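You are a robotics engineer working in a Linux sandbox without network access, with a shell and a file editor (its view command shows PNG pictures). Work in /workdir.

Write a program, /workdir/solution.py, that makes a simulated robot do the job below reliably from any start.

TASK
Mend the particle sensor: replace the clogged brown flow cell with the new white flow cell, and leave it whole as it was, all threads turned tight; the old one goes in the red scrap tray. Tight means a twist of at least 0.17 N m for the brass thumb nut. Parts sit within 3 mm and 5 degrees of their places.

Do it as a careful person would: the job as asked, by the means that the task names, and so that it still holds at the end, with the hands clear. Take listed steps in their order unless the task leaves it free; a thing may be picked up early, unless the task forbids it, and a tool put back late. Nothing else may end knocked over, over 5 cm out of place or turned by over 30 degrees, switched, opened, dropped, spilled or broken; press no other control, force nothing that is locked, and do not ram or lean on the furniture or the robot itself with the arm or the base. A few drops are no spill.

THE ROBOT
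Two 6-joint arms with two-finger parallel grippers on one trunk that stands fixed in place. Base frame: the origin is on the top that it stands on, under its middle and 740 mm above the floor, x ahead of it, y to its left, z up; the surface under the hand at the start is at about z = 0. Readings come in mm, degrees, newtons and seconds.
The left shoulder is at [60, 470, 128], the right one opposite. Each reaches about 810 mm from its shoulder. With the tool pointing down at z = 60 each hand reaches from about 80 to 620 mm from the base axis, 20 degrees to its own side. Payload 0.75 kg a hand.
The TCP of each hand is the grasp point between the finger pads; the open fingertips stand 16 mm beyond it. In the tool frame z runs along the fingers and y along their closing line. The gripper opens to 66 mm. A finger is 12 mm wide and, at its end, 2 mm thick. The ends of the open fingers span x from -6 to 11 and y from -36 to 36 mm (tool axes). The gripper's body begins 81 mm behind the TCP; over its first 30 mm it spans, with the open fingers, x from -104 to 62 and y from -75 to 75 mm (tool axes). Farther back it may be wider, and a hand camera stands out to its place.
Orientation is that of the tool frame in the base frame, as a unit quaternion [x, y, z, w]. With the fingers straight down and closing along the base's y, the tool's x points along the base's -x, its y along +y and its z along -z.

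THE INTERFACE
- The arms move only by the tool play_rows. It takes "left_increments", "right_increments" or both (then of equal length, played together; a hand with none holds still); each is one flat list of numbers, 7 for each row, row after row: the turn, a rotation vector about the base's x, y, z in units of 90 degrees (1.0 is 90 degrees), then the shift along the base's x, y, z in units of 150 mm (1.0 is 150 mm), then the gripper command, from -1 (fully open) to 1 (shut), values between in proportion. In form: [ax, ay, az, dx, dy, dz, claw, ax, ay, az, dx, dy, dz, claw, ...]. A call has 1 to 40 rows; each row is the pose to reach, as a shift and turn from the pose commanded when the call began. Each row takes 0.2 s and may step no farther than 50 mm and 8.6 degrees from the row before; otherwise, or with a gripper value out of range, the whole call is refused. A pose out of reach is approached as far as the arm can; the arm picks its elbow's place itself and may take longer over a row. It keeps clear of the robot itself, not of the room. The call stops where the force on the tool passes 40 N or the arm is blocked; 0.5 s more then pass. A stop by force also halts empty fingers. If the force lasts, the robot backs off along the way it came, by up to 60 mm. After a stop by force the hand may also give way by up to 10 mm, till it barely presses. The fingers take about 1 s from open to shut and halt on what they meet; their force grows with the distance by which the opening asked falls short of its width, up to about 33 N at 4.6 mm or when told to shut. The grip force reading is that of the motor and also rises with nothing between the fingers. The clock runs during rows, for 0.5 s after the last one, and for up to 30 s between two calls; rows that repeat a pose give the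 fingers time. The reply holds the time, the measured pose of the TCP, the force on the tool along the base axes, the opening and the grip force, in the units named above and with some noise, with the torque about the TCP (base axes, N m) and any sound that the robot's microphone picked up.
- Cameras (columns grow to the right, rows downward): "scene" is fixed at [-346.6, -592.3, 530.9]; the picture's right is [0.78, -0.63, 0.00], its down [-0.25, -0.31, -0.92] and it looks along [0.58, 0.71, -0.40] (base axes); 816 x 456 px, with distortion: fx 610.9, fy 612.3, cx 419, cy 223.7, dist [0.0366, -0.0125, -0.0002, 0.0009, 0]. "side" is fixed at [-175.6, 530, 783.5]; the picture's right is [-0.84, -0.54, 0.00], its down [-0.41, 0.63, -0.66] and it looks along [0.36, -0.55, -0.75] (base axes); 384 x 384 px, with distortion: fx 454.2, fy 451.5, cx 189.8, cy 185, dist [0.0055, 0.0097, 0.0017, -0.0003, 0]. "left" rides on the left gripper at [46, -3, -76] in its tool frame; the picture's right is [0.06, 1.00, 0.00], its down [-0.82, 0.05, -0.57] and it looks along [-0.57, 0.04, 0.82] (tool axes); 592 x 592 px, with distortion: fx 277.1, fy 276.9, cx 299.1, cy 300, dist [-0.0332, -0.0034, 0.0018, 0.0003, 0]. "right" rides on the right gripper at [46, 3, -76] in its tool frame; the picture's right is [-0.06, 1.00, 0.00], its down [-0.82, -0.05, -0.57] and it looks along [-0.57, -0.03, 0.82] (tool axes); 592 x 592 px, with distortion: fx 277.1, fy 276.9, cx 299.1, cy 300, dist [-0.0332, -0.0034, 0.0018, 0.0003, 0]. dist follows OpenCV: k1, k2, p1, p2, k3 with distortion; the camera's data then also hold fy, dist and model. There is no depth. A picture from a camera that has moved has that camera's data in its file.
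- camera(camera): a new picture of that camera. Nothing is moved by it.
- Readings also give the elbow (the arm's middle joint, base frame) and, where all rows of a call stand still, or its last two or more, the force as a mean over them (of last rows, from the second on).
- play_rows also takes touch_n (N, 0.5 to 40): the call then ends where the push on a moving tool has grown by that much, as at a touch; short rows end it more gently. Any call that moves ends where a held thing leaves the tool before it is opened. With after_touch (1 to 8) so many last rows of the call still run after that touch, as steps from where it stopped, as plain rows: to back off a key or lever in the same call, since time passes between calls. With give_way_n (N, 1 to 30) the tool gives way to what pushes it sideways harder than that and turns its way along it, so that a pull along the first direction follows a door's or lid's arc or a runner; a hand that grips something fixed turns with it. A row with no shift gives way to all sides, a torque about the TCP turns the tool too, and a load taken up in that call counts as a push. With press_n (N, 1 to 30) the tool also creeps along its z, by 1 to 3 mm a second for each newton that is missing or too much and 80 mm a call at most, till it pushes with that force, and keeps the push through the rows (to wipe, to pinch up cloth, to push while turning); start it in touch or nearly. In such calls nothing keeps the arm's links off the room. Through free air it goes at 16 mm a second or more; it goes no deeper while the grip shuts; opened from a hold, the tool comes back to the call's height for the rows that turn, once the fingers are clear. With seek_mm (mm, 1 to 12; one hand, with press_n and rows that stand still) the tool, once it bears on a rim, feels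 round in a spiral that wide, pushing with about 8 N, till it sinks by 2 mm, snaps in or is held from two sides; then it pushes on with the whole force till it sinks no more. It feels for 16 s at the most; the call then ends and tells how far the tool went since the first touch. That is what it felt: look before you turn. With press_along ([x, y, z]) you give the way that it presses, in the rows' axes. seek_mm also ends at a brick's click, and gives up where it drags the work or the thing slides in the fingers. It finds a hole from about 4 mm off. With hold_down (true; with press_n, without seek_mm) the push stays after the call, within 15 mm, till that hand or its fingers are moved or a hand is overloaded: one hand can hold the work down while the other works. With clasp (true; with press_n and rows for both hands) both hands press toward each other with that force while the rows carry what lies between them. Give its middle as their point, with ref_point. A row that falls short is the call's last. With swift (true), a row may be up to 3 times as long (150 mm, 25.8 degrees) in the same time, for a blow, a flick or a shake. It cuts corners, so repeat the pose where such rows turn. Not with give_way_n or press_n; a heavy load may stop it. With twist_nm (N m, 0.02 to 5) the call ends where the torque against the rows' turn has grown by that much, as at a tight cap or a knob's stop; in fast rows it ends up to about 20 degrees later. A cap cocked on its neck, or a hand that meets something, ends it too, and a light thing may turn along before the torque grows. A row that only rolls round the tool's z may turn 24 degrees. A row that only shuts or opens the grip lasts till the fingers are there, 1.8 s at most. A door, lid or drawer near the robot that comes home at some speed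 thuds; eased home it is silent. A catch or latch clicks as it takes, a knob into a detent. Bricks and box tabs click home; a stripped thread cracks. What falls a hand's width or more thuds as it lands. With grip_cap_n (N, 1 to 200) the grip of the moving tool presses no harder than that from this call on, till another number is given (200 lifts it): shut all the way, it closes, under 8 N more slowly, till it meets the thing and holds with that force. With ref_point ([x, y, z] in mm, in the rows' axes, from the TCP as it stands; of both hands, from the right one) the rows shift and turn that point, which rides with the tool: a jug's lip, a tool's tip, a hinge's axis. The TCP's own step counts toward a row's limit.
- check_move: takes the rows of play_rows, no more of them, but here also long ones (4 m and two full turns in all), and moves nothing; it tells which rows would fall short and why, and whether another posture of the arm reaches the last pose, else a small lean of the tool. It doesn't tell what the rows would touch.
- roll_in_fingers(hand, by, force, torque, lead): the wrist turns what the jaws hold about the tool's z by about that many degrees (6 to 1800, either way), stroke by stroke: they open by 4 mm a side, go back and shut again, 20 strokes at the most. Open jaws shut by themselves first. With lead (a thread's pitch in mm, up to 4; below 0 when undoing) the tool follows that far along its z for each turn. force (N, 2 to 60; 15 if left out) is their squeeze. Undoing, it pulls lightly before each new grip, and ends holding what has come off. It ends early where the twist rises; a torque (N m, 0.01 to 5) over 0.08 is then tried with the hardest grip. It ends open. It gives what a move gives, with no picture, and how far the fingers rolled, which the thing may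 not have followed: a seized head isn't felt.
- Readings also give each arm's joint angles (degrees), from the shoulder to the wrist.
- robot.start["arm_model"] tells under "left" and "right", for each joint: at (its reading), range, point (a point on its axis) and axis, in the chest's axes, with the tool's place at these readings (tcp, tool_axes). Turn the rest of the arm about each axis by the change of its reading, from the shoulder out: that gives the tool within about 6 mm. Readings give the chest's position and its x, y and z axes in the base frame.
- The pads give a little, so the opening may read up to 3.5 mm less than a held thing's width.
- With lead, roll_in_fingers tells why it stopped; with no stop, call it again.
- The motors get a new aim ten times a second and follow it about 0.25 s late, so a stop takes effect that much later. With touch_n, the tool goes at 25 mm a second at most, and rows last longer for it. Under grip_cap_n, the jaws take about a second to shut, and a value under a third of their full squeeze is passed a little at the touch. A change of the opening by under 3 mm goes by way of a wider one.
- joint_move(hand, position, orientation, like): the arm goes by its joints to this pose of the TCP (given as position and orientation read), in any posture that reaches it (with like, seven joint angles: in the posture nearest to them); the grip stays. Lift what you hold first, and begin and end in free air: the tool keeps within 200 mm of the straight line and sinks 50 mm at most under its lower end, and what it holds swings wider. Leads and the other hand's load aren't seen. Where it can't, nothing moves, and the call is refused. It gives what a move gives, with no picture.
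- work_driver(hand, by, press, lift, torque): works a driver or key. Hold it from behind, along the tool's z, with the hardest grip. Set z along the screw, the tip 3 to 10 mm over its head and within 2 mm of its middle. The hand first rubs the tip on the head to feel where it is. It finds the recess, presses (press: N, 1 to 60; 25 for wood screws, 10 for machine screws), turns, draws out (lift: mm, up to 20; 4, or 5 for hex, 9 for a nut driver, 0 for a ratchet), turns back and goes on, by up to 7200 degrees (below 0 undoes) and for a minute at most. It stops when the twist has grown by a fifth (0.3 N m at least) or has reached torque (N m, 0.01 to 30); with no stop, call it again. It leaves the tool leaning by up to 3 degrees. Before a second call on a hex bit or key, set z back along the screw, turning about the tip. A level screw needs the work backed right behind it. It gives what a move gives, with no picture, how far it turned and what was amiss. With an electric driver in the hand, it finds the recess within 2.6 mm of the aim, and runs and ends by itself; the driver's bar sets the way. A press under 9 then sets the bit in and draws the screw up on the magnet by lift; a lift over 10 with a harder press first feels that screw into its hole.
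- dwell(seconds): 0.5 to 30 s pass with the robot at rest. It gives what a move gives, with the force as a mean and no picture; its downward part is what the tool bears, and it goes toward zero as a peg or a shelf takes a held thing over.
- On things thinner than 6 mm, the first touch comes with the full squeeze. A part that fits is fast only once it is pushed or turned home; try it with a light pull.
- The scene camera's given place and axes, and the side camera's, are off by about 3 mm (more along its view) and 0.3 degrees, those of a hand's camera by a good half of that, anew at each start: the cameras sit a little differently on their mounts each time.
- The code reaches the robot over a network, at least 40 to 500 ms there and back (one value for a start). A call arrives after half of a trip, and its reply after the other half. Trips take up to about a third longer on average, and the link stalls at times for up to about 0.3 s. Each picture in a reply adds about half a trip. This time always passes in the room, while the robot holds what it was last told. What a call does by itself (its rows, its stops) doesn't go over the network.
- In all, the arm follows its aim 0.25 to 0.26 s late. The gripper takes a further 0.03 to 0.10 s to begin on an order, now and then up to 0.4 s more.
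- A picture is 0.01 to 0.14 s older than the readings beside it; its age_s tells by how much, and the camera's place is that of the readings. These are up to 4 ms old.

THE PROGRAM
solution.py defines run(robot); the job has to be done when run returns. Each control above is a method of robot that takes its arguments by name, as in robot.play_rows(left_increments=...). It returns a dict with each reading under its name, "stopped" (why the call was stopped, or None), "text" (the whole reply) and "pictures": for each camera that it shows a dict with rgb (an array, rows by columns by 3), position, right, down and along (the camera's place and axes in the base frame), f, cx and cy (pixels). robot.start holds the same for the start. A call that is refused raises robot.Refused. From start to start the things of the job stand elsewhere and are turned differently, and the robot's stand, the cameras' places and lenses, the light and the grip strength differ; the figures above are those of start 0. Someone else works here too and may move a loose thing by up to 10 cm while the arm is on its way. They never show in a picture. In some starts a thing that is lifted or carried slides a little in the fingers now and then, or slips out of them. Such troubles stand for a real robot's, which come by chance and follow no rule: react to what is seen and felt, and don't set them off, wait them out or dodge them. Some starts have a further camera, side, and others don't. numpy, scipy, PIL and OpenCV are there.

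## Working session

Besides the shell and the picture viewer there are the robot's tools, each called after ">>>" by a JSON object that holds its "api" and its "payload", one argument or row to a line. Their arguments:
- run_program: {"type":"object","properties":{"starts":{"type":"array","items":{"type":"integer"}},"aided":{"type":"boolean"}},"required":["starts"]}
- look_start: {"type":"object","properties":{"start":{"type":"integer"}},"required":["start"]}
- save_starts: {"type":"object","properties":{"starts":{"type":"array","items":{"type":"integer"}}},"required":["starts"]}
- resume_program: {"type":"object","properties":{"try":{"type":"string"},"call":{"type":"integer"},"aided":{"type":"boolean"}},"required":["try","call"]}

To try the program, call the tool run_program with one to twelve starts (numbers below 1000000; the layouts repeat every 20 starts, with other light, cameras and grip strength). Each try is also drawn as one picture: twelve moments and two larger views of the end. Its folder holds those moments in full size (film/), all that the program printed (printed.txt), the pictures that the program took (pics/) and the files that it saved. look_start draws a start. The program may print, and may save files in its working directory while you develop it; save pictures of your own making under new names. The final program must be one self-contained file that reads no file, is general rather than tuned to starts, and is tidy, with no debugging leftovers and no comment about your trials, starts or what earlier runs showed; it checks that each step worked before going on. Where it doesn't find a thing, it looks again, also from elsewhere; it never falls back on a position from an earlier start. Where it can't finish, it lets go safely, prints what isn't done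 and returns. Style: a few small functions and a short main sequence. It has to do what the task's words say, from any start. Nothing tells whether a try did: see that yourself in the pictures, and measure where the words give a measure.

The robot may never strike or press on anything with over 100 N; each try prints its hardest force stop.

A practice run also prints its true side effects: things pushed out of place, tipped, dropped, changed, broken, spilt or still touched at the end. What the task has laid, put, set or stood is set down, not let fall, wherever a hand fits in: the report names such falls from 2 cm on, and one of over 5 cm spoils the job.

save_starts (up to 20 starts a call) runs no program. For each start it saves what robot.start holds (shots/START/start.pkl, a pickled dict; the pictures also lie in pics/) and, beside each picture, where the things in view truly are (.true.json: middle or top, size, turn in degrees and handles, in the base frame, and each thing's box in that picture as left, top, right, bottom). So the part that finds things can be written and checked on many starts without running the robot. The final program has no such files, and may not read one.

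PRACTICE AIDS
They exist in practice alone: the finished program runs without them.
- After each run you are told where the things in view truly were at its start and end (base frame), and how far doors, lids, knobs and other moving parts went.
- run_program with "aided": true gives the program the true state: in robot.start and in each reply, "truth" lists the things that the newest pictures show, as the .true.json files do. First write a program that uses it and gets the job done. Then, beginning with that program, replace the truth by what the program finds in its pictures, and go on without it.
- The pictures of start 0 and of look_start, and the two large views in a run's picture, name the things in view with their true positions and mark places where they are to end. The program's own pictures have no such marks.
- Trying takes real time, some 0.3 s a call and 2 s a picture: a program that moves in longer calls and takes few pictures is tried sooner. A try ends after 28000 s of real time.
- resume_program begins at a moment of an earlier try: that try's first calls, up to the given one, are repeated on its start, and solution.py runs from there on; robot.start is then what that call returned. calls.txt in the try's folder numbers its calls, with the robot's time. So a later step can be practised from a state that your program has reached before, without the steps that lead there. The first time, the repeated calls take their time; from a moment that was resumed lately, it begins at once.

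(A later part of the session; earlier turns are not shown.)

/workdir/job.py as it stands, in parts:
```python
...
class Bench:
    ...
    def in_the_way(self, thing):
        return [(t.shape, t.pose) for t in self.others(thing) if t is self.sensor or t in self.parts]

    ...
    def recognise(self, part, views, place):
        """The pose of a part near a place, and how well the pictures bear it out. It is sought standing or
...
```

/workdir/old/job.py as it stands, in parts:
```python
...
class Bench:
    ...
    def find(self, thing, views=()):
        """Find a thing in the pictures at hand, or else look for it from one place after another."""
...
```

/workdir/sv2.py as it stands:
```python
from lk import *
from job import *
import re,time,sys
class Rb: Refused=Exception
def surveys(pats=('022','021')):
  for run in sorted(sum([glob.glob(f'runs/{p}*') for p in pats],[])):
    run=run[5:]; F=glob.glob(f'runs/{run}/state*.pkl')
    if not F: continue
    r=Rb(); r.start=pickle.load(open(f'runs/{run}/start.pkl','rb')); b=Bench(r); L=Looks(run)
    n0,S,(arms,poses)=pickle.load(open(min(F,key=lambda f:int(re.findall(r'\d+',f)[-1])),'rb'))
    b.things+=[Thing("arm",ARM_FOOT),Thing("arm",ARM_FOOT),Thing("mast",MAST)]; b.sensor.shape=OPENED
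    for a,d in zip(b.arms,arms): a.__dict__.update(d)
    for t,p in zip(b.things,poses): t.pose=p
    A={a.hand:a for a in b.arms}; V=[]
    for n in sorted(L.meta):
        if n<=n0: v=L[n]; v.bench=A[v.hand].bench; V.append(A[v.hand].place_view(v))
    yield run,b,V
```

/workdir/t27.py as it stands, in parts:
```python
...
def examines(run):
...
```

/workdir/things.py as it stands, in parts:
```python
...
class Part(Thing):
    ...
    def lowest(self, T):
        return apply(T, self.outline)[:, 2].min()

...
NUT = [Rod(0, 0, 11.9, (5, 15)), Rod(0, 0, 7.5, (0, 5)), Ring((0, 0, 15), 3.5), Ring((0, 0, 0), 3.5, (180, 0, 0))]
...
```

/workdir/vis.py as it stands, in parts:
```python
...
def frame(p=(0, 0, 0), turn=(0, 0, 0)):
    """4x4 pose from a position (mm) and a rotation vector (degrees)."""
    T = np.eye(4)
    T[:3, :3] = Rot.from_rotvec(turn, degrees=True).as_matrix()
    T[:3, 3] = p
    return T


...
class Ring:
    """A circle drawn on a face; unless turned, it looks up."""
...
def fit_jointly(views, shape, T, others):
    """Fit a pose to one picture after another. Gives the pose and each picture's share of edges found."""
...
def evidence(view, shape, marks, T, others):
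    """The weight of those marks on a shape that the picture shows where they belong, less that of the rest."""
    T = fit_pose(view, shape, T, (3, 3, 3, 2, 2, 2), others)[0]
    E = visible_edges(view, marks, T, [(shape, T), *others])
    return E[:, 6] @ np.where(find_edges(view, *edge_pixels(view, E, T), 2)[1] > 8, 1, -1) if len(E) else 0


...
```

```bash
cd /workdir && sed -n 116,129p runs/026_start9/log.txt | cut -c1-260; echo; sed -n 445,560p runs/026_start9/log.txt | grep -v " go: " | cut -c1-200 | head -64
```

```text
 147   315  holding: True 23.80 23.80
 150   319  draw: tool[-1. 73.5 136.1]y88 [0.6 -1.2 -4.1]
 151   319  regard: [0.2 0.2 -1.1 -0. -0. 0. ] [-1.4 73.4 116.7 0.9 -0.5 178.5] [72. 77.3 75.9 74.7] 23.80 T[-1, 74]z115y145t1 T[-72, -236]z0y-5t0
 151   319  set_down  L thumb [-55.2 186.2 0. 0. 0. -0.5]
 153   329   go: L tool[-55.5 185.9 134.5]y-90 off [0. -0.6 -0.6 0.3 0.2 -0. ] 
 154   331   go: L tool[-55.5 185.9 59.4]y-90 off [0.1 -0.4 -0.1 0.1 0.1 -0.1] 
 155   331   regard: [-2.8 0.4 3.7 -0. -2.4 -0. ] [-55.1 181.9 35.1 -2.3 0.2 -0.5] [65.6 74.6 70.9 65.6] 23.80 T[-55, 185]z38y-34t0 T[-72, -236]z0y-5t0
 156   334   go: L tool[-55.6 188.8 35.3]y-90 off [-1. 1.8 -0.5 -0.1 -0.2 0.4] 2
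 165   346   !!  stopped in row 3 (left hand): the force on the tool passed its limit at 45 N (the readings are from after the 
 166   346   lower: True [-55.7 185.5 -7.8 -0.7 -0.2 0.1] [-0.1 2.9 -1.5] T[-56, 190]z0y-34t0 T[-72, -236]z0y-5t0
 166   346   let_go  L thumb [-55.7 185.5 -7.8 0. 0. -0.5]
 169   351    go: L tool[-56.3 188.6 61.6]y-90 off [-0.4 -0.7 0.6 -0.3 0.1 0.1] 
 170   351    check: True thumb [-56.1 189.4 -1. 0. 0. -4.5] 0.68 T[-56, 190]z0y-34t0 T[-72, -236]z0y-5t0
 170   351 move hood free_spots set_down cpu 13.61

 570  1130  plan: (R tool[10.7 0. 15.5]y0 lean63 [1. -177.7 11.9 68.8 -69.6 68.8])
 575  1150  check: True thumb [98. -152.4 10.9 -6.1 -89.8 -6.1] 0.45 T[-56, 190]z0y-34t0 T[87, -150]z-3y175t90
 577  1152  check: True thumb tool[99.8 -152.5 10.9]y-9 0.60 T[-56, 190]z0y-34t0 T[87, -150]z-3y175t90
 580  1157  holding: True 23.10 23.80
 582  1160  draw: tool[84.8 -150.6 33.4]y-9 [0.2 -0.2 -3.8]
 583  1160  regard: [-0. 0. 0. 0. 0. 0.] tool[100.2 -153.1 22.7]y-9 [50.9 37.3 37.9 32.2] 23.10 T[-56, 190]z0y-34t0 T[87, -152]z9y172t90
 583  1160  set_down  R thumb [1. -177.7 11.9 68.8 -69.6 68.8]
 587  1171   regard: [-0.3 0.1 0.1 -0. -0. -0. ] tool[-0.6 -177.3 54.2]y90 [65.8 61.4 66.3 68.4] 23.10 T[-56, 190]z0y-34t0 T[0, -191]z40y270t90
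 593  1181   lower: True tool[3.3 -176.2 11. ]y89 [-1.3 -2.9 10.5] T[-56, 190]z0y-34t0 T[4, -191]z-3y-90t90
 593  1181   let_go  R thumb [3.3 -176.2 11. 68.8 -69.6 68.8]
 597  1185    check: True thumb [2.7 -178.3 11. 71. -68.2 71. ] 0.63 T[-56, 190]z0y-34t0 T[4, -191]z-3y-90t90
 597  1185  plan: None
 597  1185  plan: (R tool[10.7 -0. 18.5]y0 lean45 [0.9 -187.7 0. -0. -0. -135.7])
 603  1205  check: True thumb [3.1 -176. 11.1 72.7 -67. 72.7] 0.46 T[-56, 190]z0y-34t0 T[4, -191]z-3y-90t90
 605  1207  check: False thumb [3.1 -176. 11.1 72.7 -67. 72.7] 0.48 T[-56, 190]z0y-34t0 T[4, -191]z-3y-90t90
 605  1207  plan: (R tool[10.7 -0. 18.5]y-0 lean45 [0.9 -187.7 0. -0. -0. -135.7])
 609  1222  check: True thumb [2.7 -176.2 11.1 72.8 -67. 72.8] 0.49 T[-56, 190]z0y-34t0 T[4, -191]z-3y-90t90
 611  1225  check: False thumb [2.7 -176.2 11.1 72.8 -67. 72.8] 0.44 T[-56, 190]z0y-34t0 T[4, -191]z-3y-90t90
 611  1225  plan: (R tool[10.7 -0. 18.5]y-0 lean45 [0.9 -187.7 0. -0. -0. -135.7])
 615  1240  check: True thumb [2.4 -176.5 11.1 73.7 -66.4 73.7] 0.50 T[-56, 190]z0y-34t0 T[4, -191]z-3y-90t90
 617  1242  check: True thumb [1.3 -173.3 11.2 72.4 -67.2 72.4] 0.59 T[-56, 190]z0y-34t0 T[4, -191]z-3y-90t90
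 620  1248  holding: True 23.10 23.80
 622  1250  draw: tool[4. -190.5 35. ]y94 [0.6 0.1 -3.7]
 623  1250  regard: [1.4 0.1 -1.6 0. 0. 0. ] tool[2.8 -174.2 24.5]y94 [79.7 81.6 69.9 80. ] 23.10 T[-56, 190]z0y-34t0 T[5, -190]z9y-84t89
 623  1250  set_down  R thumb [0.9 -187.7 0. -0. -0. -135.7]
 627  1263   regard: [0.8 0.1 -0.9 -0. -0. -0. ] [0.3 -186.7 39.8 -0.4 0.4 -135.9] [77. 77. 77.2 78. ] 23.10 T[-56, 190]z0y-34t0 T[0, -189]z46y-30t179
 634  1274   lower: True [1.4 -186.1 -2.7 1.  0.7 -135.4] [-2.2 -5.4 14.2] T[-56, 190]z0y-34t0 T[1, -189]z4y-30t180
 634  1274   let_go  R thumb [1.4 -186.1 -2.7 -0. -0. -135.7]
 638  1278    check: False thumb [1.4 -186.1 -1. -0. -0. -135.7] 0.39 T[-56, 190]z0y-34t0 T[1, -187]z0y-29t180
 638  1278   locate thumb
 646  1299    examine thumb [0.9 -187.6 12.2]
 654  1323    examine: True thumb [0.9 -188. -1.  0.  0. 177.8] [71.9 76.1 79.1] T[-56, 190]z0y-34t0 T[1, -187]z0y-29t180
 654  1323   TROUBLE in set_down the thumb nut doesn't stand where it was put
 654  1323  free_hands 
 657  1328  plan: (R tool[0. 0. 20.5]y-45 lean0 [0. -74. 88. 0. 0. 135.])
 662  1341  check: False thumb [0.9 -188. -1.  0.  0. 177.8] 0.35 T[-56, 190]z0y-34t0 T[1, -187]z0y-29t180
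 662  1341  locate thumb
 670  1360   examine thumb [0.7 -187.4 12.2]
 678  1384   examine: True thumb [0.7 -187.5 -1.  0.  0. 177.8] [67.1 73.2 79. ] T[-56, 190]z0y-34t0 T[1, -187]z0y-29t180
 678  1384  plan: (R tool[0. 0. 20.5]y-45 lean0 [0. -74. 88. 0. 0. 135.])
 683  1399  check: False thumb [0.7 -187.5 -1.  0.  0. 177.8] 0.49 T[-56, 190]z0y-34t0 T[1, -187]z0y-29t180
 683  1399  locate thumb
 691  1418   examine thumb [0.8 -187.6 12.2]
 699  1442   examine: True thumb [0.8 -187.4 -1.  0.  0. 177.6] [66.9 79. 80. ] T[-56, 190]z0y-34t0 T[1, -187]z0y-29t180
 699  1442  plan: (R tool[0. 0. 20.5]y-45 lean0 [0. -74. 88. 0. 0. 135.])
 704  1456  check: False thumb [0.8 -187.4 -1.  0.  0. 177.6] 0.54 T[-56, 190]z0y-34t0 T[1, -187]z0y-29t180
 704  1456  locate thumb
 712  1476   examine thumb [1. -187.7 12.1]
 720  1500   examine: True thumb [1.2 -187.7 -1.  0.  0. 177.9] [69. 73.3 78.2] T[-56, 190]z0y-34t0 T[1, -187]z0y-29t180
 720  1500  plan: (R tool[0. 0. 20.5]y-45 lean0 [0. -74. 88. 0. 0. 135.])
 725  1514  check: False thumb [1.2 -187.7 -1.  0.  0. 177.9] 0.48 T[-56, 190]z0y-34t0 T[1, -187]z0y-29t180
 725  1514  locate thumb
```

```bash
cd /workdir && grep -E "TROUBLE|plan:|examine:|DROP|!!|check:" runs/026_start2/log.txt | cut -c1-200 | sed -n 6,14p; cat t27.py
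```

```text
  90   202   DROP thumb [-14.7 -76.2 113.7 0. -0.6 159.6] row 20 of call 8 43
  91   204   TROUBLE in go the thumb nut slipped from the fingers
 109   252   examine: True thumb tool[-23.6 -23.8 72.8]y180 [50.3 77. 88.6] T[0, 74]z88y0t0 T[-76, -88]z0y130t0
 109   252  plan: None
 109   252  plan: None
 125   314   examine: True thumb tool[-23.6 -19.4 72.9]y174 [45.2 80.5 88. ] T[0, 74]z88y0t0 T[-76, -88]z0y130t0
 128   320  plan: None
 128   320  plan: None
 144   380   examine: True thumb tool[-23. 12.3 73.5]y179 [55.6 80.9 83.9] T[0, 74]z88y0t0 T[-76, -88]z0y130t0
"""replay examine calls of dev runs: python3 t27.py RUN [first call] [last call]"""
from sv2 import *
import job
def bench_at(run,n):
    F={int(re.findall(r'\d+',f)[-1]):f for f in glob.glob(f'runs/{run}/state*.pkl')}
    k=max([k for k in F if k<=n] or [min(F)])
    r=Rb(); r.start=pickle.load(open(f'runs/{run}/start.pkl','rb')); b=Bench(r)
    n0,S,(arms,poses)=pickle.load(open(F[k],'rb'))
    b.things+=[Thing("arm",ARM_FOOT),Thing("arm",ARM_FOOT),Thing("mast",MAST)]; b.sensor.shape,b.sensor.colour=OPENED,None
    for a,d in zip(b.arms,arms): a.__dict__.update(d)
    for t,p in zip(b.things,poses): t.pose=p
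    return b
def examines(run):
    L=Looks(run); start=None; mv=-1
    for l in open(f'runs/{run}/log.txt'):
        w=l.split()
        if len(w)>3 and w[2]=='move': mv+=1
        if len(w)>3 and w[2]=='examine': start=int(w[0]); place=np.array(re.search(r'\[(.*?)\]',l)[1].split(),float); name=w[3]
        if len(w)>3 and w[2]=='examine:':
            n=int(w[0]); b=bench_at(run,start); A={a.hand:a for a in b.arms}
            part=b.nuts[mv%2] if name=='thumb' else next(p for p in b.parts if p.name.startswith(name))
            V=[L[k] for k in sorted(L.meta) if start<k<=n]
            for v in V: v.bench=A[v.hand].bench
            if V: yield n,b,part,V,place,l
if __name__=='__main__':
    _fj=job.fit_jointly; S=[]
    def fj(*a): r=_fj(*a); S.append(r[1][-3:]); return r
    job.fit_jointly=fj; np.set_printoptions(precision=1)
    lo,hi=(list(map(int,sys.argv[2:]))+[0,9999][len(sys.argv)-2:])
    for n,b,part,V,place,l in examines(sys.argv[1]):
        if not lo<=n<=hi: continue
        t0=time.time(); S.clear(); sh,T=b.recognise(part,V,place)
        print(n,part.name[:5],place.round(),T is not None and gap_between(T,np.eye(4)),f'{sh:.2f}',S and np.array(max(S,key=np.mean))*100,S and np.argmax(np.mean(S,1)),f'{time.time()-t0:.0f}s',l[l.find('T['):].strip(),flush=True)
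```

```bash
cd /workdir && cat vis.py
```

```text
import numpy as np
import cv2
import copy
import functools
from scipy.spatial.transform import Rotation as Rot


def frame(p=(0, 0, 0), turn=(0, 0, 0)):
    """4x4 pose from a position (mm) and a rotation vector (degrees)."""
    T = np.eye(4)
    T[:3, :3] = Rot.from_rotvec(turn, degrees=True).as_matrix()
    T[:3, 3] = p
    return T


def inv(T):
    U = np.eye(4)
    U[:3, :3] = T[:3, :3].T
    U[:3, 3] = -U[:3, :3] @ T[:3, 3]
    return U


def apply(T, X):
    return np.asarray(X, float) @ T[:3, :3].T + T[:3, 3]


def nudged(T, d):
    """T shifted by d[:3] and turned by d[3:] about its own origin, in the outer axes."""
    U = frame(T[:3, 3] + d[:3], d[3:])
    U[:3, :3] = U[:3, :3] @ T[:3, :3]
    return U


def moved(T, shift):
    return frame(shift) @ T


def gap_between(A, B):
    """The nudge that takes pose B to pose A."""
    return np.r_[A[:3, 3] - B[:3, 3], Rot.from_matrix(A[:3, :3] @ B[:3, :3].T).as_rotvec(degrees=True)]


def lattice(*axes):
    return np.stack(np.meshgrid(*axes, indexing="ij"), -1).reshape(-1, len(axes)).astype(float)


class Box:
    def __init__(self, x, y, z, weight=1.0):
        self.lo, self.hi = np.array([x, y, z], float).T
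        self.points, self.weight = lattice(*np.linspace(self.lo, self.hi, 3).T), weight

    def edges(self, eye, step):
        """Points, directions and weights of the edges that face the eye."""
        out, ends = [], (self.lo, self.hi)
        for a in range(3):
            b, c = (a + 1) % 3, (a + 2) % 3
            for i in (0, 1):
                for j in (0, 1):
                    over = [(eye[b] - ends[i][b]) * (2 * i - 1), (eye[c] - ends[j][c]) * (2 * j - 1)]
                    if max(over) <= 0:
                        continue
                    n = max(2, int((self.hi[a] - self.lo[a]) / step))
                    P = np.zeros((n, 3))
                    P[:, a] = np.linspace(self.lo[a], self.hi[a], 2 * n + 1)[1::2]
                    P[:, b], P[:, c] = ends[i][b], ends[j][c]
                    far2 = ((P - eye) ** 2).sum(1)
                    widths = [over[0] * (self.hi[c] - self.lo[c]) / far2, over[1] * (self.hi[b] - self.lo[b]) / far2]
                    thin = np.zeros(n, bool)
                    for w in widths:
                        thin |= (w > 0) & (w < 0.011)
                    crease = min(over) > 0
                    w = np.where(thin, 0.0 if crease else 0.4, 0.6 if crease else 1.0)
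                    out.append(np.c_[P, np.tile(np.eye(3)[a], (n, 1)), w * self.weight])
        return np.vstack(out) if out else np.zeros((0, 7))

    def hides(self, eye, X):
        D = X - eye
        D[np.abs(D) < 1e-9] = 1e-9
        t0, t1 = (self.lo + 0.15 - eye) / D, (self.hi - 0.15 - eye) / D
        near, far = np.minimum(t0, t1).max(1), np.maximum(t0, t1).min(1)
        return (near < far) & (near < 1) & (far > 0)


class Ring:
    """A circle drawn on a face; unless turned, it looks up."""

    def __init__(self, centre, radius, turn=(0, 0, 0), weight=1.0):
        self.T, self.r, self.weight = frame(centre, turn), radius, weight
        self.points = self.round(radius / 3.9)[:, :3]
        self.lo, self.hi = self.points.min(0), self.points.max(0)

    def round(self, step):
        n = max(12, int(2 * np.pi * self.r / step))
        a = np.arange(n) * 2 * np.pi / n
        u, along = np.c_[np.cos(a), np.sin(a), 0 * a], np.c_[-np.sin(a), np.cos(a), 0 * a]
        return np.c_[apply(self.T, self.r * u), along @ self.T[:3, :3].T, np.full(n, self.weight)]

    def edges(self, eye, step):
        sight = eye - self.T[:3, 3]
        return self.round(step) if sight @ self.T[:3, 2] > 0.15 * np.linalg.norm(sight) else np.zeros((0, 7))

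    def hides(self, eye, X):
        return np.zeros(len(X), bool)


class Rod:
    """An upright cylinder."""

    def __init__(self, x, y, radius, z, weight=1.0):
        self.c, self.r, self.z, self.weight = np.array([x, y], float), radius, z, weight
        self.lo, self.hi = np.r_[self.c - radius, z[0]], np.r_[self.c + radius, z[1]]
        self.ends = [Ring((x, y, height), radius, weight=weight) for height in z]
        self.points = np.vstack([end.points for end in self.ends])

    def edges(self, eye, step):
        out, d = [], eye[:2] - self.c
        for end, open_to_eye in zip(self.ends, (eye[2] < self.z[0], eye[2] > self.z[1])):
            E = end.round(step)
            if not open_to_eye:
                E = E[((eye[:2] - E[:, :2]) * (E[:, :2] - self.c)).sum(1) > 0] * [1, 1, 1, 1, 1, 1, 0.5]
            out.append(E)
        if np.hypot(*d) > self.r:
            zs = np.arange(self.z[0] + step / 2, self.z[1], step)
            for side in (-1, 1):
                b = np.arctan2(d[1], d[0]) + side * np.arccos(self.r / np.hypot(*d))
                p = self.c + self.r * np.array([np.cos(b), np.sin(b)])
                out.append(np.c_[np.tile(p, (len(zs), 1)), zs, np.tile([0, 0, 1, self.weight], (len(zs), 1))])
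        return np.vstack(out)

    def hides(self, eye, X):
        D = X - eye
        D[np.abs(D) < 1e-9] = 1e-9
        t0, t1 = (self.z[0] + 0.15 - eye[2]) / D[:, 2], (self.z[1] - 0.15 - eye[2]) / D[:, 2]
        near, far = np.clip(np.minimum(t0, t1), 0, 1), np.clip(np.maximum(t0, t1), 0, 1)
        o = eye[:2] - self.c
        t = np.clip(-(D[:, :2] @ o) / (D[:, :2] ** 2).sum(1), near, far)
        return (near < far) & (np.linalg.norm(o + t[:, None] * D[:, :2], axis=1) < self.r - 0.15)


class View:
    """A picture with its camera's pose and the pixels that the fingers leave free."""

    def __init__(self, pic):
        self.rgb = np.asarray(pic["rgb"])
        self.img = cv2.GaussianBlur(self.rgb.astype(np.float32) ** 2 / 255, (0, 0), 0.6)
        self.f = np.array([pic["f"], pic.get("fy", pic["f"])], float)
        self.c = np.array([pic["cx"], pic["cy"]], float)
        self.dist = np.array(pic.get("dist", np.zeros(5)), float)
        self.T = frame(pic["position"])
        self.T[:3, :3] = Rot.from_matrix(np.array([pic["right"], pic["down"], pic["along"]]).T).as_matrix()
        self.free = np.ones(self.rgb.shape[:2], np.uint8)

    def shrunk(self, scale):
        small = copy.copy(self)
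        small.img, small.free = (cv2.resize(a, None, None, scale, scale, cv2.INTER_AREA) for a in (self.img, self.free))
        small.f, small.c = self.f * scale, (self.c + 0.5) * scale - 0.5
        return small

    def project(self, X):
        Y = (np.atleast_2d(X) - self.T[:3, 3]) @ self.T[:3, :3]
        x, y = (Y[:, :2] / np.maximum(Y[:, 2:], 1e-3)).T
        k1, k2, p1, p2, k3 = self.dist
        r2 = np.minimum(x * x + y * y, 3.5)
        g = 1 + r2 * (k1 + r2 * (k2 + r2 * k3))
        xy = np.clip(x * y, -2, 2)
        uv = np.c_[x * g + 2 * p1 * xy + p2 * (r2 + 2 * np.minimum(x * x, r2)),
                   y * g + 2 * p2 * xy + p1 * (r2 + 2 * np.minimum(y * y, r2))]
        return np.clip(uv * self.f + self.c, -5e3, 5e3)

    def rays(self, uv):
        K = np.array([[self.f[0], 0, self.c[0]], [0, self.f[1], self.c[1]], [0, 0, 1]])
        n = cv2.undistortPoints(np.array(uv, float).reshape(-1, 1, 2), K, self.dist).reshape(-1, 2)
        return np.c_[n, np.ones(len(n))] @ self.T[:3, :3].T

    def on_level(self, uv, z):
        d = self.rays(uv)
        return self.T[:3, 3] + d * ((z - self.T[2, 3]) / d[:, 2])[:, None]

    def sees(self, uv, margin=3):
        h, w = self.free.shape
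        ok = (uv >= margin).all(1) & (uv[:, 0] < w - 1 - margin) & (uv[:, 1] < h - 1 - margin)
        ok[ok] = self.free[np.rint(uv[ok, 1]).astype(int), np.rint(uv[ok, 0]).astype(int)] > 0
        return ok

    def sample(self, uv):
        uv = np.asarray(uv, np.float32)
        return cv2.remap(self.img, uv[..., 0], uv[..., 1], cv2.INTER_CUBIC, borderMode=cv2.BORDER_REPLICATE)


def visible_edges(view, shape, T, others=(), pixels=4.0):
    """Edge samples (point, direction, weight; in the shape's frame) that the view can see."""
    eye = apply(inv(T), view.T[:3, 3])
    step = pixels * np.linalg.norm(eye - np.clip(eye, [-30, -30, 0], [30, 30, 60])) / view.f[0]
    E = np.vstack([s.edges(eye, step) for s in shape])
    E = E[(E[:, 6] > 0) & view.sees(view.project(apply(T, E[:, :3])))]
    E[:, 6] *= np.linalg.norm(np.cross(E[:, :3] - eye, E[:, 3:6]), axis=1) / np.linalg.norm(E[:, :3] - eye, axis=1)
    for solids, U in [(shape, T), *others]:
        back = inv(U)
        for s in solids:
            E = E[~s.hides(apply(back, view.T[:3, 3]), apply(back @ T, E[:, :3]))]
    return E


def edge_pixels(view, E, T):
    """Where the samples fall in the picture, and the normals of their edges there."""
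    uv = view.project(apply(T, E[:, :3]))
    t = view.project(apply(T, E[:, :3] + 0.2 * E[:, 3:6])) - uv
    t /= np.linalg.norm(t, axis=1, keepdims=True) + 1e-9
    return uv, np.c_[-t[:, 1], t[:, 0]]


def find_edges(view, uv, normal, reach):
    """For each sample, the offset along its normal of the likeliest colour step, and its strength."""
    s = np.arange(-reach - 1.5, reach + 1.6, 0.5)
    along = np.c_[normal[:, 1], -normal[:, 0]]
    line = uv[:, None] + s[None, :, None] * normal[:, None]
    profile = sum(view.sample(line + k * along[:, None]) for k in (-1.2, 0, 1.2)) / 3
    g = np.linalg.norm(profile[:, 2:] - profile[:, :-2], axis=2)
    s, least = s[2:-2], np.sqrt(np.clip(profile[:, 2:-2].max(2), 16, 100)) / 2
    a, b, c = g[:, :-2], g[:, 1:-1], g[:, 2:]
    score = np.where((b >= a) & (b > c) & (b > least), np.sqrt(b) * np.exp(-0.7 * (s / reach) ** 2), 0)
    i, k = np.arange(len(uv)), score.argmax(1)
    a, b, c = a[i, k], b[i, k], c[i, k]
    return s[k] + 0.25 * (a - c) / np.minimum(a - 2 * b + c, -1e-6), np.where(score[i, k] > 0, b, 0)


def fit_pose(view, shape, T, spread, others=(), reaches=(6, 4, 2.5, 2), prior=None):
    """Lay the shape's edges on the picture's, from pose T on. spread: doubt about the prior (6 sigmas or a
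    covariance). Gives the pose, the share of edges found, and the covariance."""
    spread = np.asarray(spread, float)
    firm = np.linalg.inv(np.diag(spread ** 2) if spread.ndim == 1 else spread)
    prior = T if prior is None else prior
    for reach in reaches:
        E = visible_edges(view, shape, T, others)
        if len(E) < 12:
            return T, 0.0, np.linalg.inv(firm)
        uv, normal = edge_pixels(view, E, T)
        off, strength = find_edges(view, uv, normal, reach)
        goal = uv + off[:, None] * normal
        trust = E[:, 6] * np.minimum(strength / 25, 1)
        J = np.stack([((view.project(apply(nudged(T, 0.01 * d), E[:, :3])) - uv) * normal).sum(1) / 0.01
                      for d in np.eye(6)], 1)
        for width in np.linspace(0.5 * reach, 0.25 * reach, 5):
            miss = ((goal - view.project(apply(T, E[:, :3]))) * normal).sum(1)
            w = trust / (1 + (miss / width) ** 2) ** 2
            H = J.T @ (J * w[:, None]) + firm
            T = nudged(T, np.linalg.solve(H, J.T @ (w * miss) + firm @ gap_between(prior, T)))
    found = (strength > 0) & (np.abs(miss) < max(1.0, 0.45 * view.f[0] / np.linalg.norm((T - view.T)[:3, 3])))
    return T, float(E[found, 6].sum() / E[:, 6].sum()), np.linalg.inv(H)


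def fit_jointly(views, shape, T, others):
    """Fit a pose to one picture after another. Gives the pose and each picture's share of edges found."""
    cov, shares = np.diag([8.0] * 3 + [12.0] * 3) ** 2, []
    for view in views:
        T, share, cov = fit_pose(view, shape, T, cov + np.eye(6), others, (5, 3, 2))
        shares.append(share)
    return T, shares


def evidence(view, shape, marks, T, others):
    """The weight of those marks on a shape that the picture shows where they belong, less that of the rest."""
    T = fit_pose(view, shape, T, (3, 3, 3, 2, 2, 2), others)[0]
    E = visible_edges(view, marks, T, [(shape, T), *others])
    return E[:, 6] @ np.where(find_edges(view, *edge_pixels(view, E, T), 2)[1] > 8, 1, -1) if len(E) else 0


@functools.lru_cache(maxsize=3)
def edge_maps(view):
    """How strong an edge lies near each pixel, for eight directions of its normal."""
    gx, gy = (cv2.Sobel(view.img, cv2.CV_32F, i, 1 - i, scale=1 / 8) for i in (1, 0))
    xx, xy, yy = (gx * gx).sum(2), (gx * gy).sum(2), (gy * gy).sum(2)
    size, angle = np.sqrt(xx + yy), 0.5 * np.arctan2(2 * xy, xx - yy)
    size = np.clip((size - 3) / 12, 0, 1) * view.free
    return np.stack([cv2.GaussianBlur(size * np.cos(angle - k * np.pi / 8) ** 16, (0, 0), 1.3) for k in range(8)])


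def slide_scores(view, shape, T, slide, others):
    """How well the shape's edges meet the picture's when they are slid down and across by these numbers of
    pixels; and the middle of those edges."""
    maps, E = edge_maps(view), visible_edges(view, shape, T, others, pixels=7)
    if len(E) < 8:
        return np.zeros((len(slide), len(slide))), None
    uv, normal = edge_pixels(view, E, T)
    k = np.rint(np.arctan2(normal[:, 1], normal[:, 0]) * 8 / np.pi).astype(int) % 8
    u, v = (np.clip(np.rint(uv[:, i, None]).astype(int) + slide, 0, maps.shape[2 - i] - 1) for i in (0, 1))
    return np.tensordot(E[:, 6], maps[k[:, None, None], v[:, :, None], u[:, None, :]], 1) / E[:, 6].sum(), uv.mean(0)


def search_pose(view, shape, guesses, pixels, others=(), keep=4, height=None):
    """The best poses among the guesses, each slid across the picture by up to so many pixels: swung about
    the camera, or else shifted level at the given height."""
    found, poses, slide = [], [], np.arange(-pixels, pixels + 1, 2)
    for T in guesses:
        score, middle = slide_scores(view, shape, T, slide, others)
        j, i = np.unravel_index(score.argmax(), score.shape)
        if middle is not None:
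            found.append((score[j, i], T, [middle, middle + (slide[i], slide[j])]))
    for _, T, ends in sorted(found, key=lambda f: -f[0])[:keep]:
        if height is None:
            a, b = (d / np.linalg.norm(d) for d in view.rays(ends))
            poses.append(frame(view.T[:3, 3], np.degrees(np.cross(a, b))) @ moved(T, -view.T[:3, 3]))
        else:
            a, b = view.on_level(ends, height)
            poses.append(moved(T, b - a))
    return poses


def search_jointly(views, shape, guesses, place, others, keep):
    """The best poses among the guesses at a place, each shifted in space so as to suit all the pictures."""
    slide, shifts = np.arange(-20, 21, 2), lattice(range(-12, 13, 2), range(-12, 13, 2), range(-18, 13, 2))
    cells = [np.clip(np.rint((view.project(place + shifts) - view.project(place)) / 2).astype(int) + 10, 0, 20).T
             for view in views]
    found = []
    for T in guesses:
        score = sum(slide_scores(view, shape, T, slide, others)[0][v, u] for view, (u, v) in zip(views, cells))
        found.append((score.max(), moved(T, shifts[score.argmax()])))
    return [T for _, T in sorted(found, key=lambda f: -f[0])[:keep]]
```

```bash
cd /workdir && cat t33.py; cat t41.py; python3 t33.py 026.2:109:150 026.9:654:60 026.9:570:60 2>&1 | tail -5
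```

```text
"""show the three views of an examine call: python3 t33.py RUN:call[:half] ..."""
from t27 import *
ims=[]
for a in sys.argv[1:]:
    run,call,*h=a.split(':'); h=int(h[0]) if h else 50
    for n,b,part,V,place,l in examines(run.replace('.','_start')):
        if n>=int(call):
            sh,T=b.recognise(part,V,place); print(run,n,place,sh,T is not None and gap_between(T,np.eye(4)),l[l.find('T['):].strip())
            for v in V:
                c=v.project(place if T is None or sh<.6 else apply(T,part.centre))[0].astype(int); x0,y0=np.clip(c-h,0,592-2*h)
                ims.append(overlay(v,[(part.shape,T)] if T is not None else [],crop=(x0,y0,x0+2*h,y0+2*h),s=300/(2*h)))
            break
grid(ims,6,'v/m.png')
from t27 import *
np.set_printoptions(precision=1)
for run in sys.argv[1:]:
    run='026_start'+run
    for n,b,part,V,place,l in examines(run):
        if part is not b.hood or 'True' not in l: continue
        m=re.search(r'hood (tool)?\[(.*?)\]',l)
        sh,T=b.recognise(part,V,place); O=b.in_the_way(part)
        if T is None: print(run,n,'none'); continue
        rolls = [T @ frame(part.centre, (0, roll, 0)) @ frame(-part.centre) for roll in (0, 90, 180, 270)]
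        print(run,n,f'{sh:.2f}',[(int(np.degrees(np.arccos(U[2,2]))),round(sum(evidence(v,HOOD,HOOD_MARKS,U,O) for v in V))) for U in rolls],l[l.find('T['):].strip(),flush=True)
026.2 109 [-32.7 -31.5  79. ] 0.7690207971334552 [-23.53 -20.76  72.55 151.3   -5.14 -93.83] T[0, 74]z88y0t0 T[-76, -88]z0y130t0
026.9 654 [   0.9 -187.6   12.2] 0.7512888373281023 [   0.92 -187.92   -5.01   -1.66    2.04   -1.73] T[-56, 190]z0y-34t0 T[1, -187]z0y-29t180
026.9 570 [  87.9 -151.3   14.3] 0.7422648708769264 [  97.76 -152.39    9.51 -114.71    8.84  130.94] T[-56, 190]z0y-34t0 T[87, -150]z-3y175t90
```

View /workdir/v/m.png

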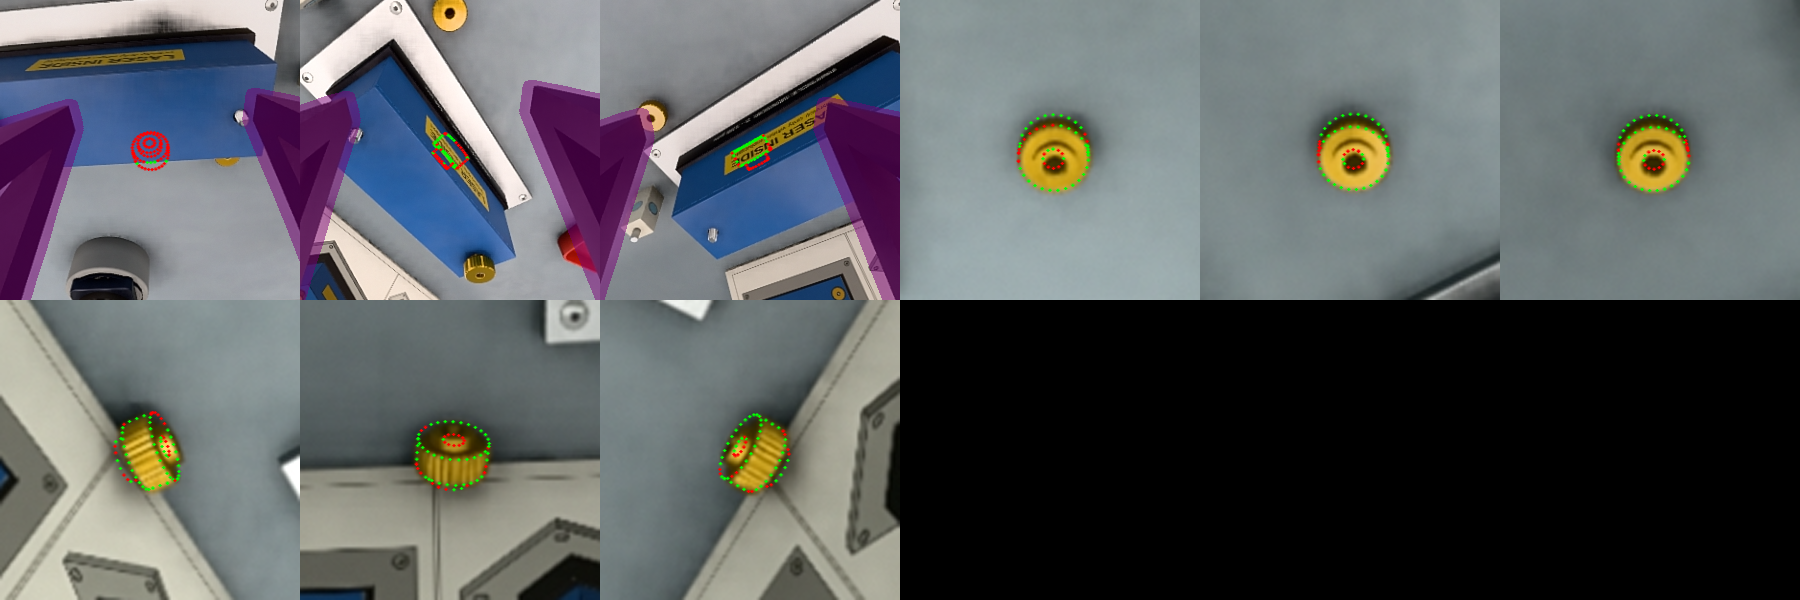

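```bash
cd /workdir && cat > t42.py <<'EOF'
from t27 import *
np.set_printoptions(precision=1)
MARKS=[Ring((0,0,0),7.5,(180,0,0)),Ring((0,0,5),7.5,(180,0,0),0.5),NUT[2],NUT[3]]
for run in sys.argv[1:]:
    run='026_start'+run
    for n,b,part,V,place,l in examines(run):
        if not part.round or 'True' not in l: continue
        if run.endswith('start2') and n>130 or run.endswith('start9') and 680<n<740: continue
        sh,T=b.recognise(part,V,place); O=b.in_the_way(part)
        if T is None: print(run,n,'none'); continue
        out=[]
        for U in (T,T@frame((0,0,10),(180,0,0))@frame((0,0,-10))):
            U,s=fit_jointly(V+V,NUT,U,O)
            out.append(f"up{U[:3,2]} low{part.lowest(U):.1f} sh{100*np.mean(s[-3:]):.0f} ev{sum(evidence(v,NUT,MARKS,U,O) for v in V):.0f}")
        print(run[9:],n,f'{sh:.2f}',' | '.join(out),l[l.find('T['):].strip(),flush=True)
EOF
R=($(ls -d runs/026_start* | sed 's/.*start//')); (python3 t42.py ${R[@]:0:6} & python3 t42.py ${R[@]:6}; wait) 2>&1 | cut -c1-200
```

```text
18 109 0.79 up[ 0.  0. -1.] low-0.6 sh76 ev65 | up[-0.  0.  1.] low-6.2 sh72 ev32 T[0, 74]z88y0t0 T[-16, -229]z0y70t180
0 163 0.95 up[ 0.1 -0.   1. ] low-1.3 sh95 ev34 | up[-0.1  0.  -1. ] low3.2 sh51 ev17 T[104, 97]z0y-33t0 T[-128, -183]z0y-2t0
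0 561 0.96 up[ 0. -0.  1.] low-1.0 sh94 ev34 | up[-0.1 -0.  -1. ] low2.5 sh55 ev9 T[85, 178]z0y-39t0 T[0, -74]z88y117t0
2 109 0.77 up[-0.9  0.  -0.4] low55.4 sh73 ev0 | up[0.9 0.  0.4] low55.3 sh59 ev0 T[0, 74]z88y0t0 T[-76, -88]z0y130t0
1 171 0.96 up[0.1 0.  1. ] low7.0 sh96 ev34 | up[-0.3 -0.  -1. ] low2.7 sh46 ev22 T[-17, 112]z8y95t0 T[91, -176]z0y-34t0
2 125 0.72 up[ 0.9  0.1 -0.5] low62.1 sh41 ev16 | up[-0.9 -0.   0.5] low63.8 sh34 ev2 T[0, 74]z88y0t0 T[-76, -88]z0y130t0
14 108 0.62 up[-0.9  0.  -0.5] low50.7 sh59 ev13 | up[ 0.9 -0.1  0.5] low50.3 sh42 ev2 T[0, 74]z88y0t0 T[-108, -146]z0y143t0
3 195 0.93 up[0.1 0.  1. ] low-1.1 sh92 ev34 | up[ 0.1  0.1 -1. ] low2.7 sh45 ev9 T[-68, 82]z0y165t0 T[-126, -122]z0y-31t0
14 124 0.94 up[ 0.1 -0.   1. ] low-1.8 sh93 ev34 | up[-0.4 -0.  -0.9] low-4.2 sh39 ev-3 T[0, 74]z88y0t0 T[-108, -146]z0y143t0
4 480 0.86 up[-0. -0. -1.] low-0.4 sh84 ev72 | up[0. 0. 1.] low-5.4 sh78 ev32 T[-58, 184]z0y195t0 T[158, -300]z0y-15t180
15 482 0.93 up[ 0. -0.  1.] low-1.8 sh92 ev34 | up[-0.2 -0.  -1. ] low-8.2 sh43 ev15 T[-122, 134]z0y2t0 T[23, -159]z0y65t0
16 546 0.94 up[ 0. -0.  1.] low-1.4 sh93 ev34 | up[-0.1  0.  -1. ] low2.6 sh50 ev6 T[-1, 193]z0y22t0 T[0, -74]z88y157t0
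9 570 0.74 up[-1.   0.1  0.1] low-2.3 sh68 ev26 | up[ 1.  -0.1 -0. ] low-2.0 sh73 ev41 T[-56, 190]z0y-34t0 T[87, -150]z-3y175t90
17 168 0.82 up[-0. -0. -1.] low-1.7 sh81 ev70 | up[ 0.1 -0.   1. ] low-6.7 sh78 ev34 T[18, 196]z0y81t180 T[78, -184]z0y-7t0
9 654 0.75 up[0. 0. 1.] low-5.3 sh76 ev32 | up[-0. -0. -1.] low-0.1 sh82 ev74 T[-56, 190]z0y-34t0 T[1, -187]z0y-29t180
9 678 0.76 up[ 0.1 -0.   1. ] low-11.2 sh62 ev27 | up[-0.   0.1 -1. ] low-5.2 sh58 ev65 T[-56, 190]z0y-34t0 T[1, -187]z0y-29t180
9 741 0.77 up[ 0. -0.  1.] low-10.9 sh68 ev29 | up[ 0. -0. -1.] low-1.2 sh82 ev68 T[-56, 190]z0y-34t0 T[1, -187]z0y-29t180
9 762 0.84 up[-0. -0. -1.] low-0.3 sh83 ev72 | up[0. 0. 1.] low-5.6 sh77 ev32 T[-56, 190]z0y-34t0 T[1, -187]z0y-29t180
```

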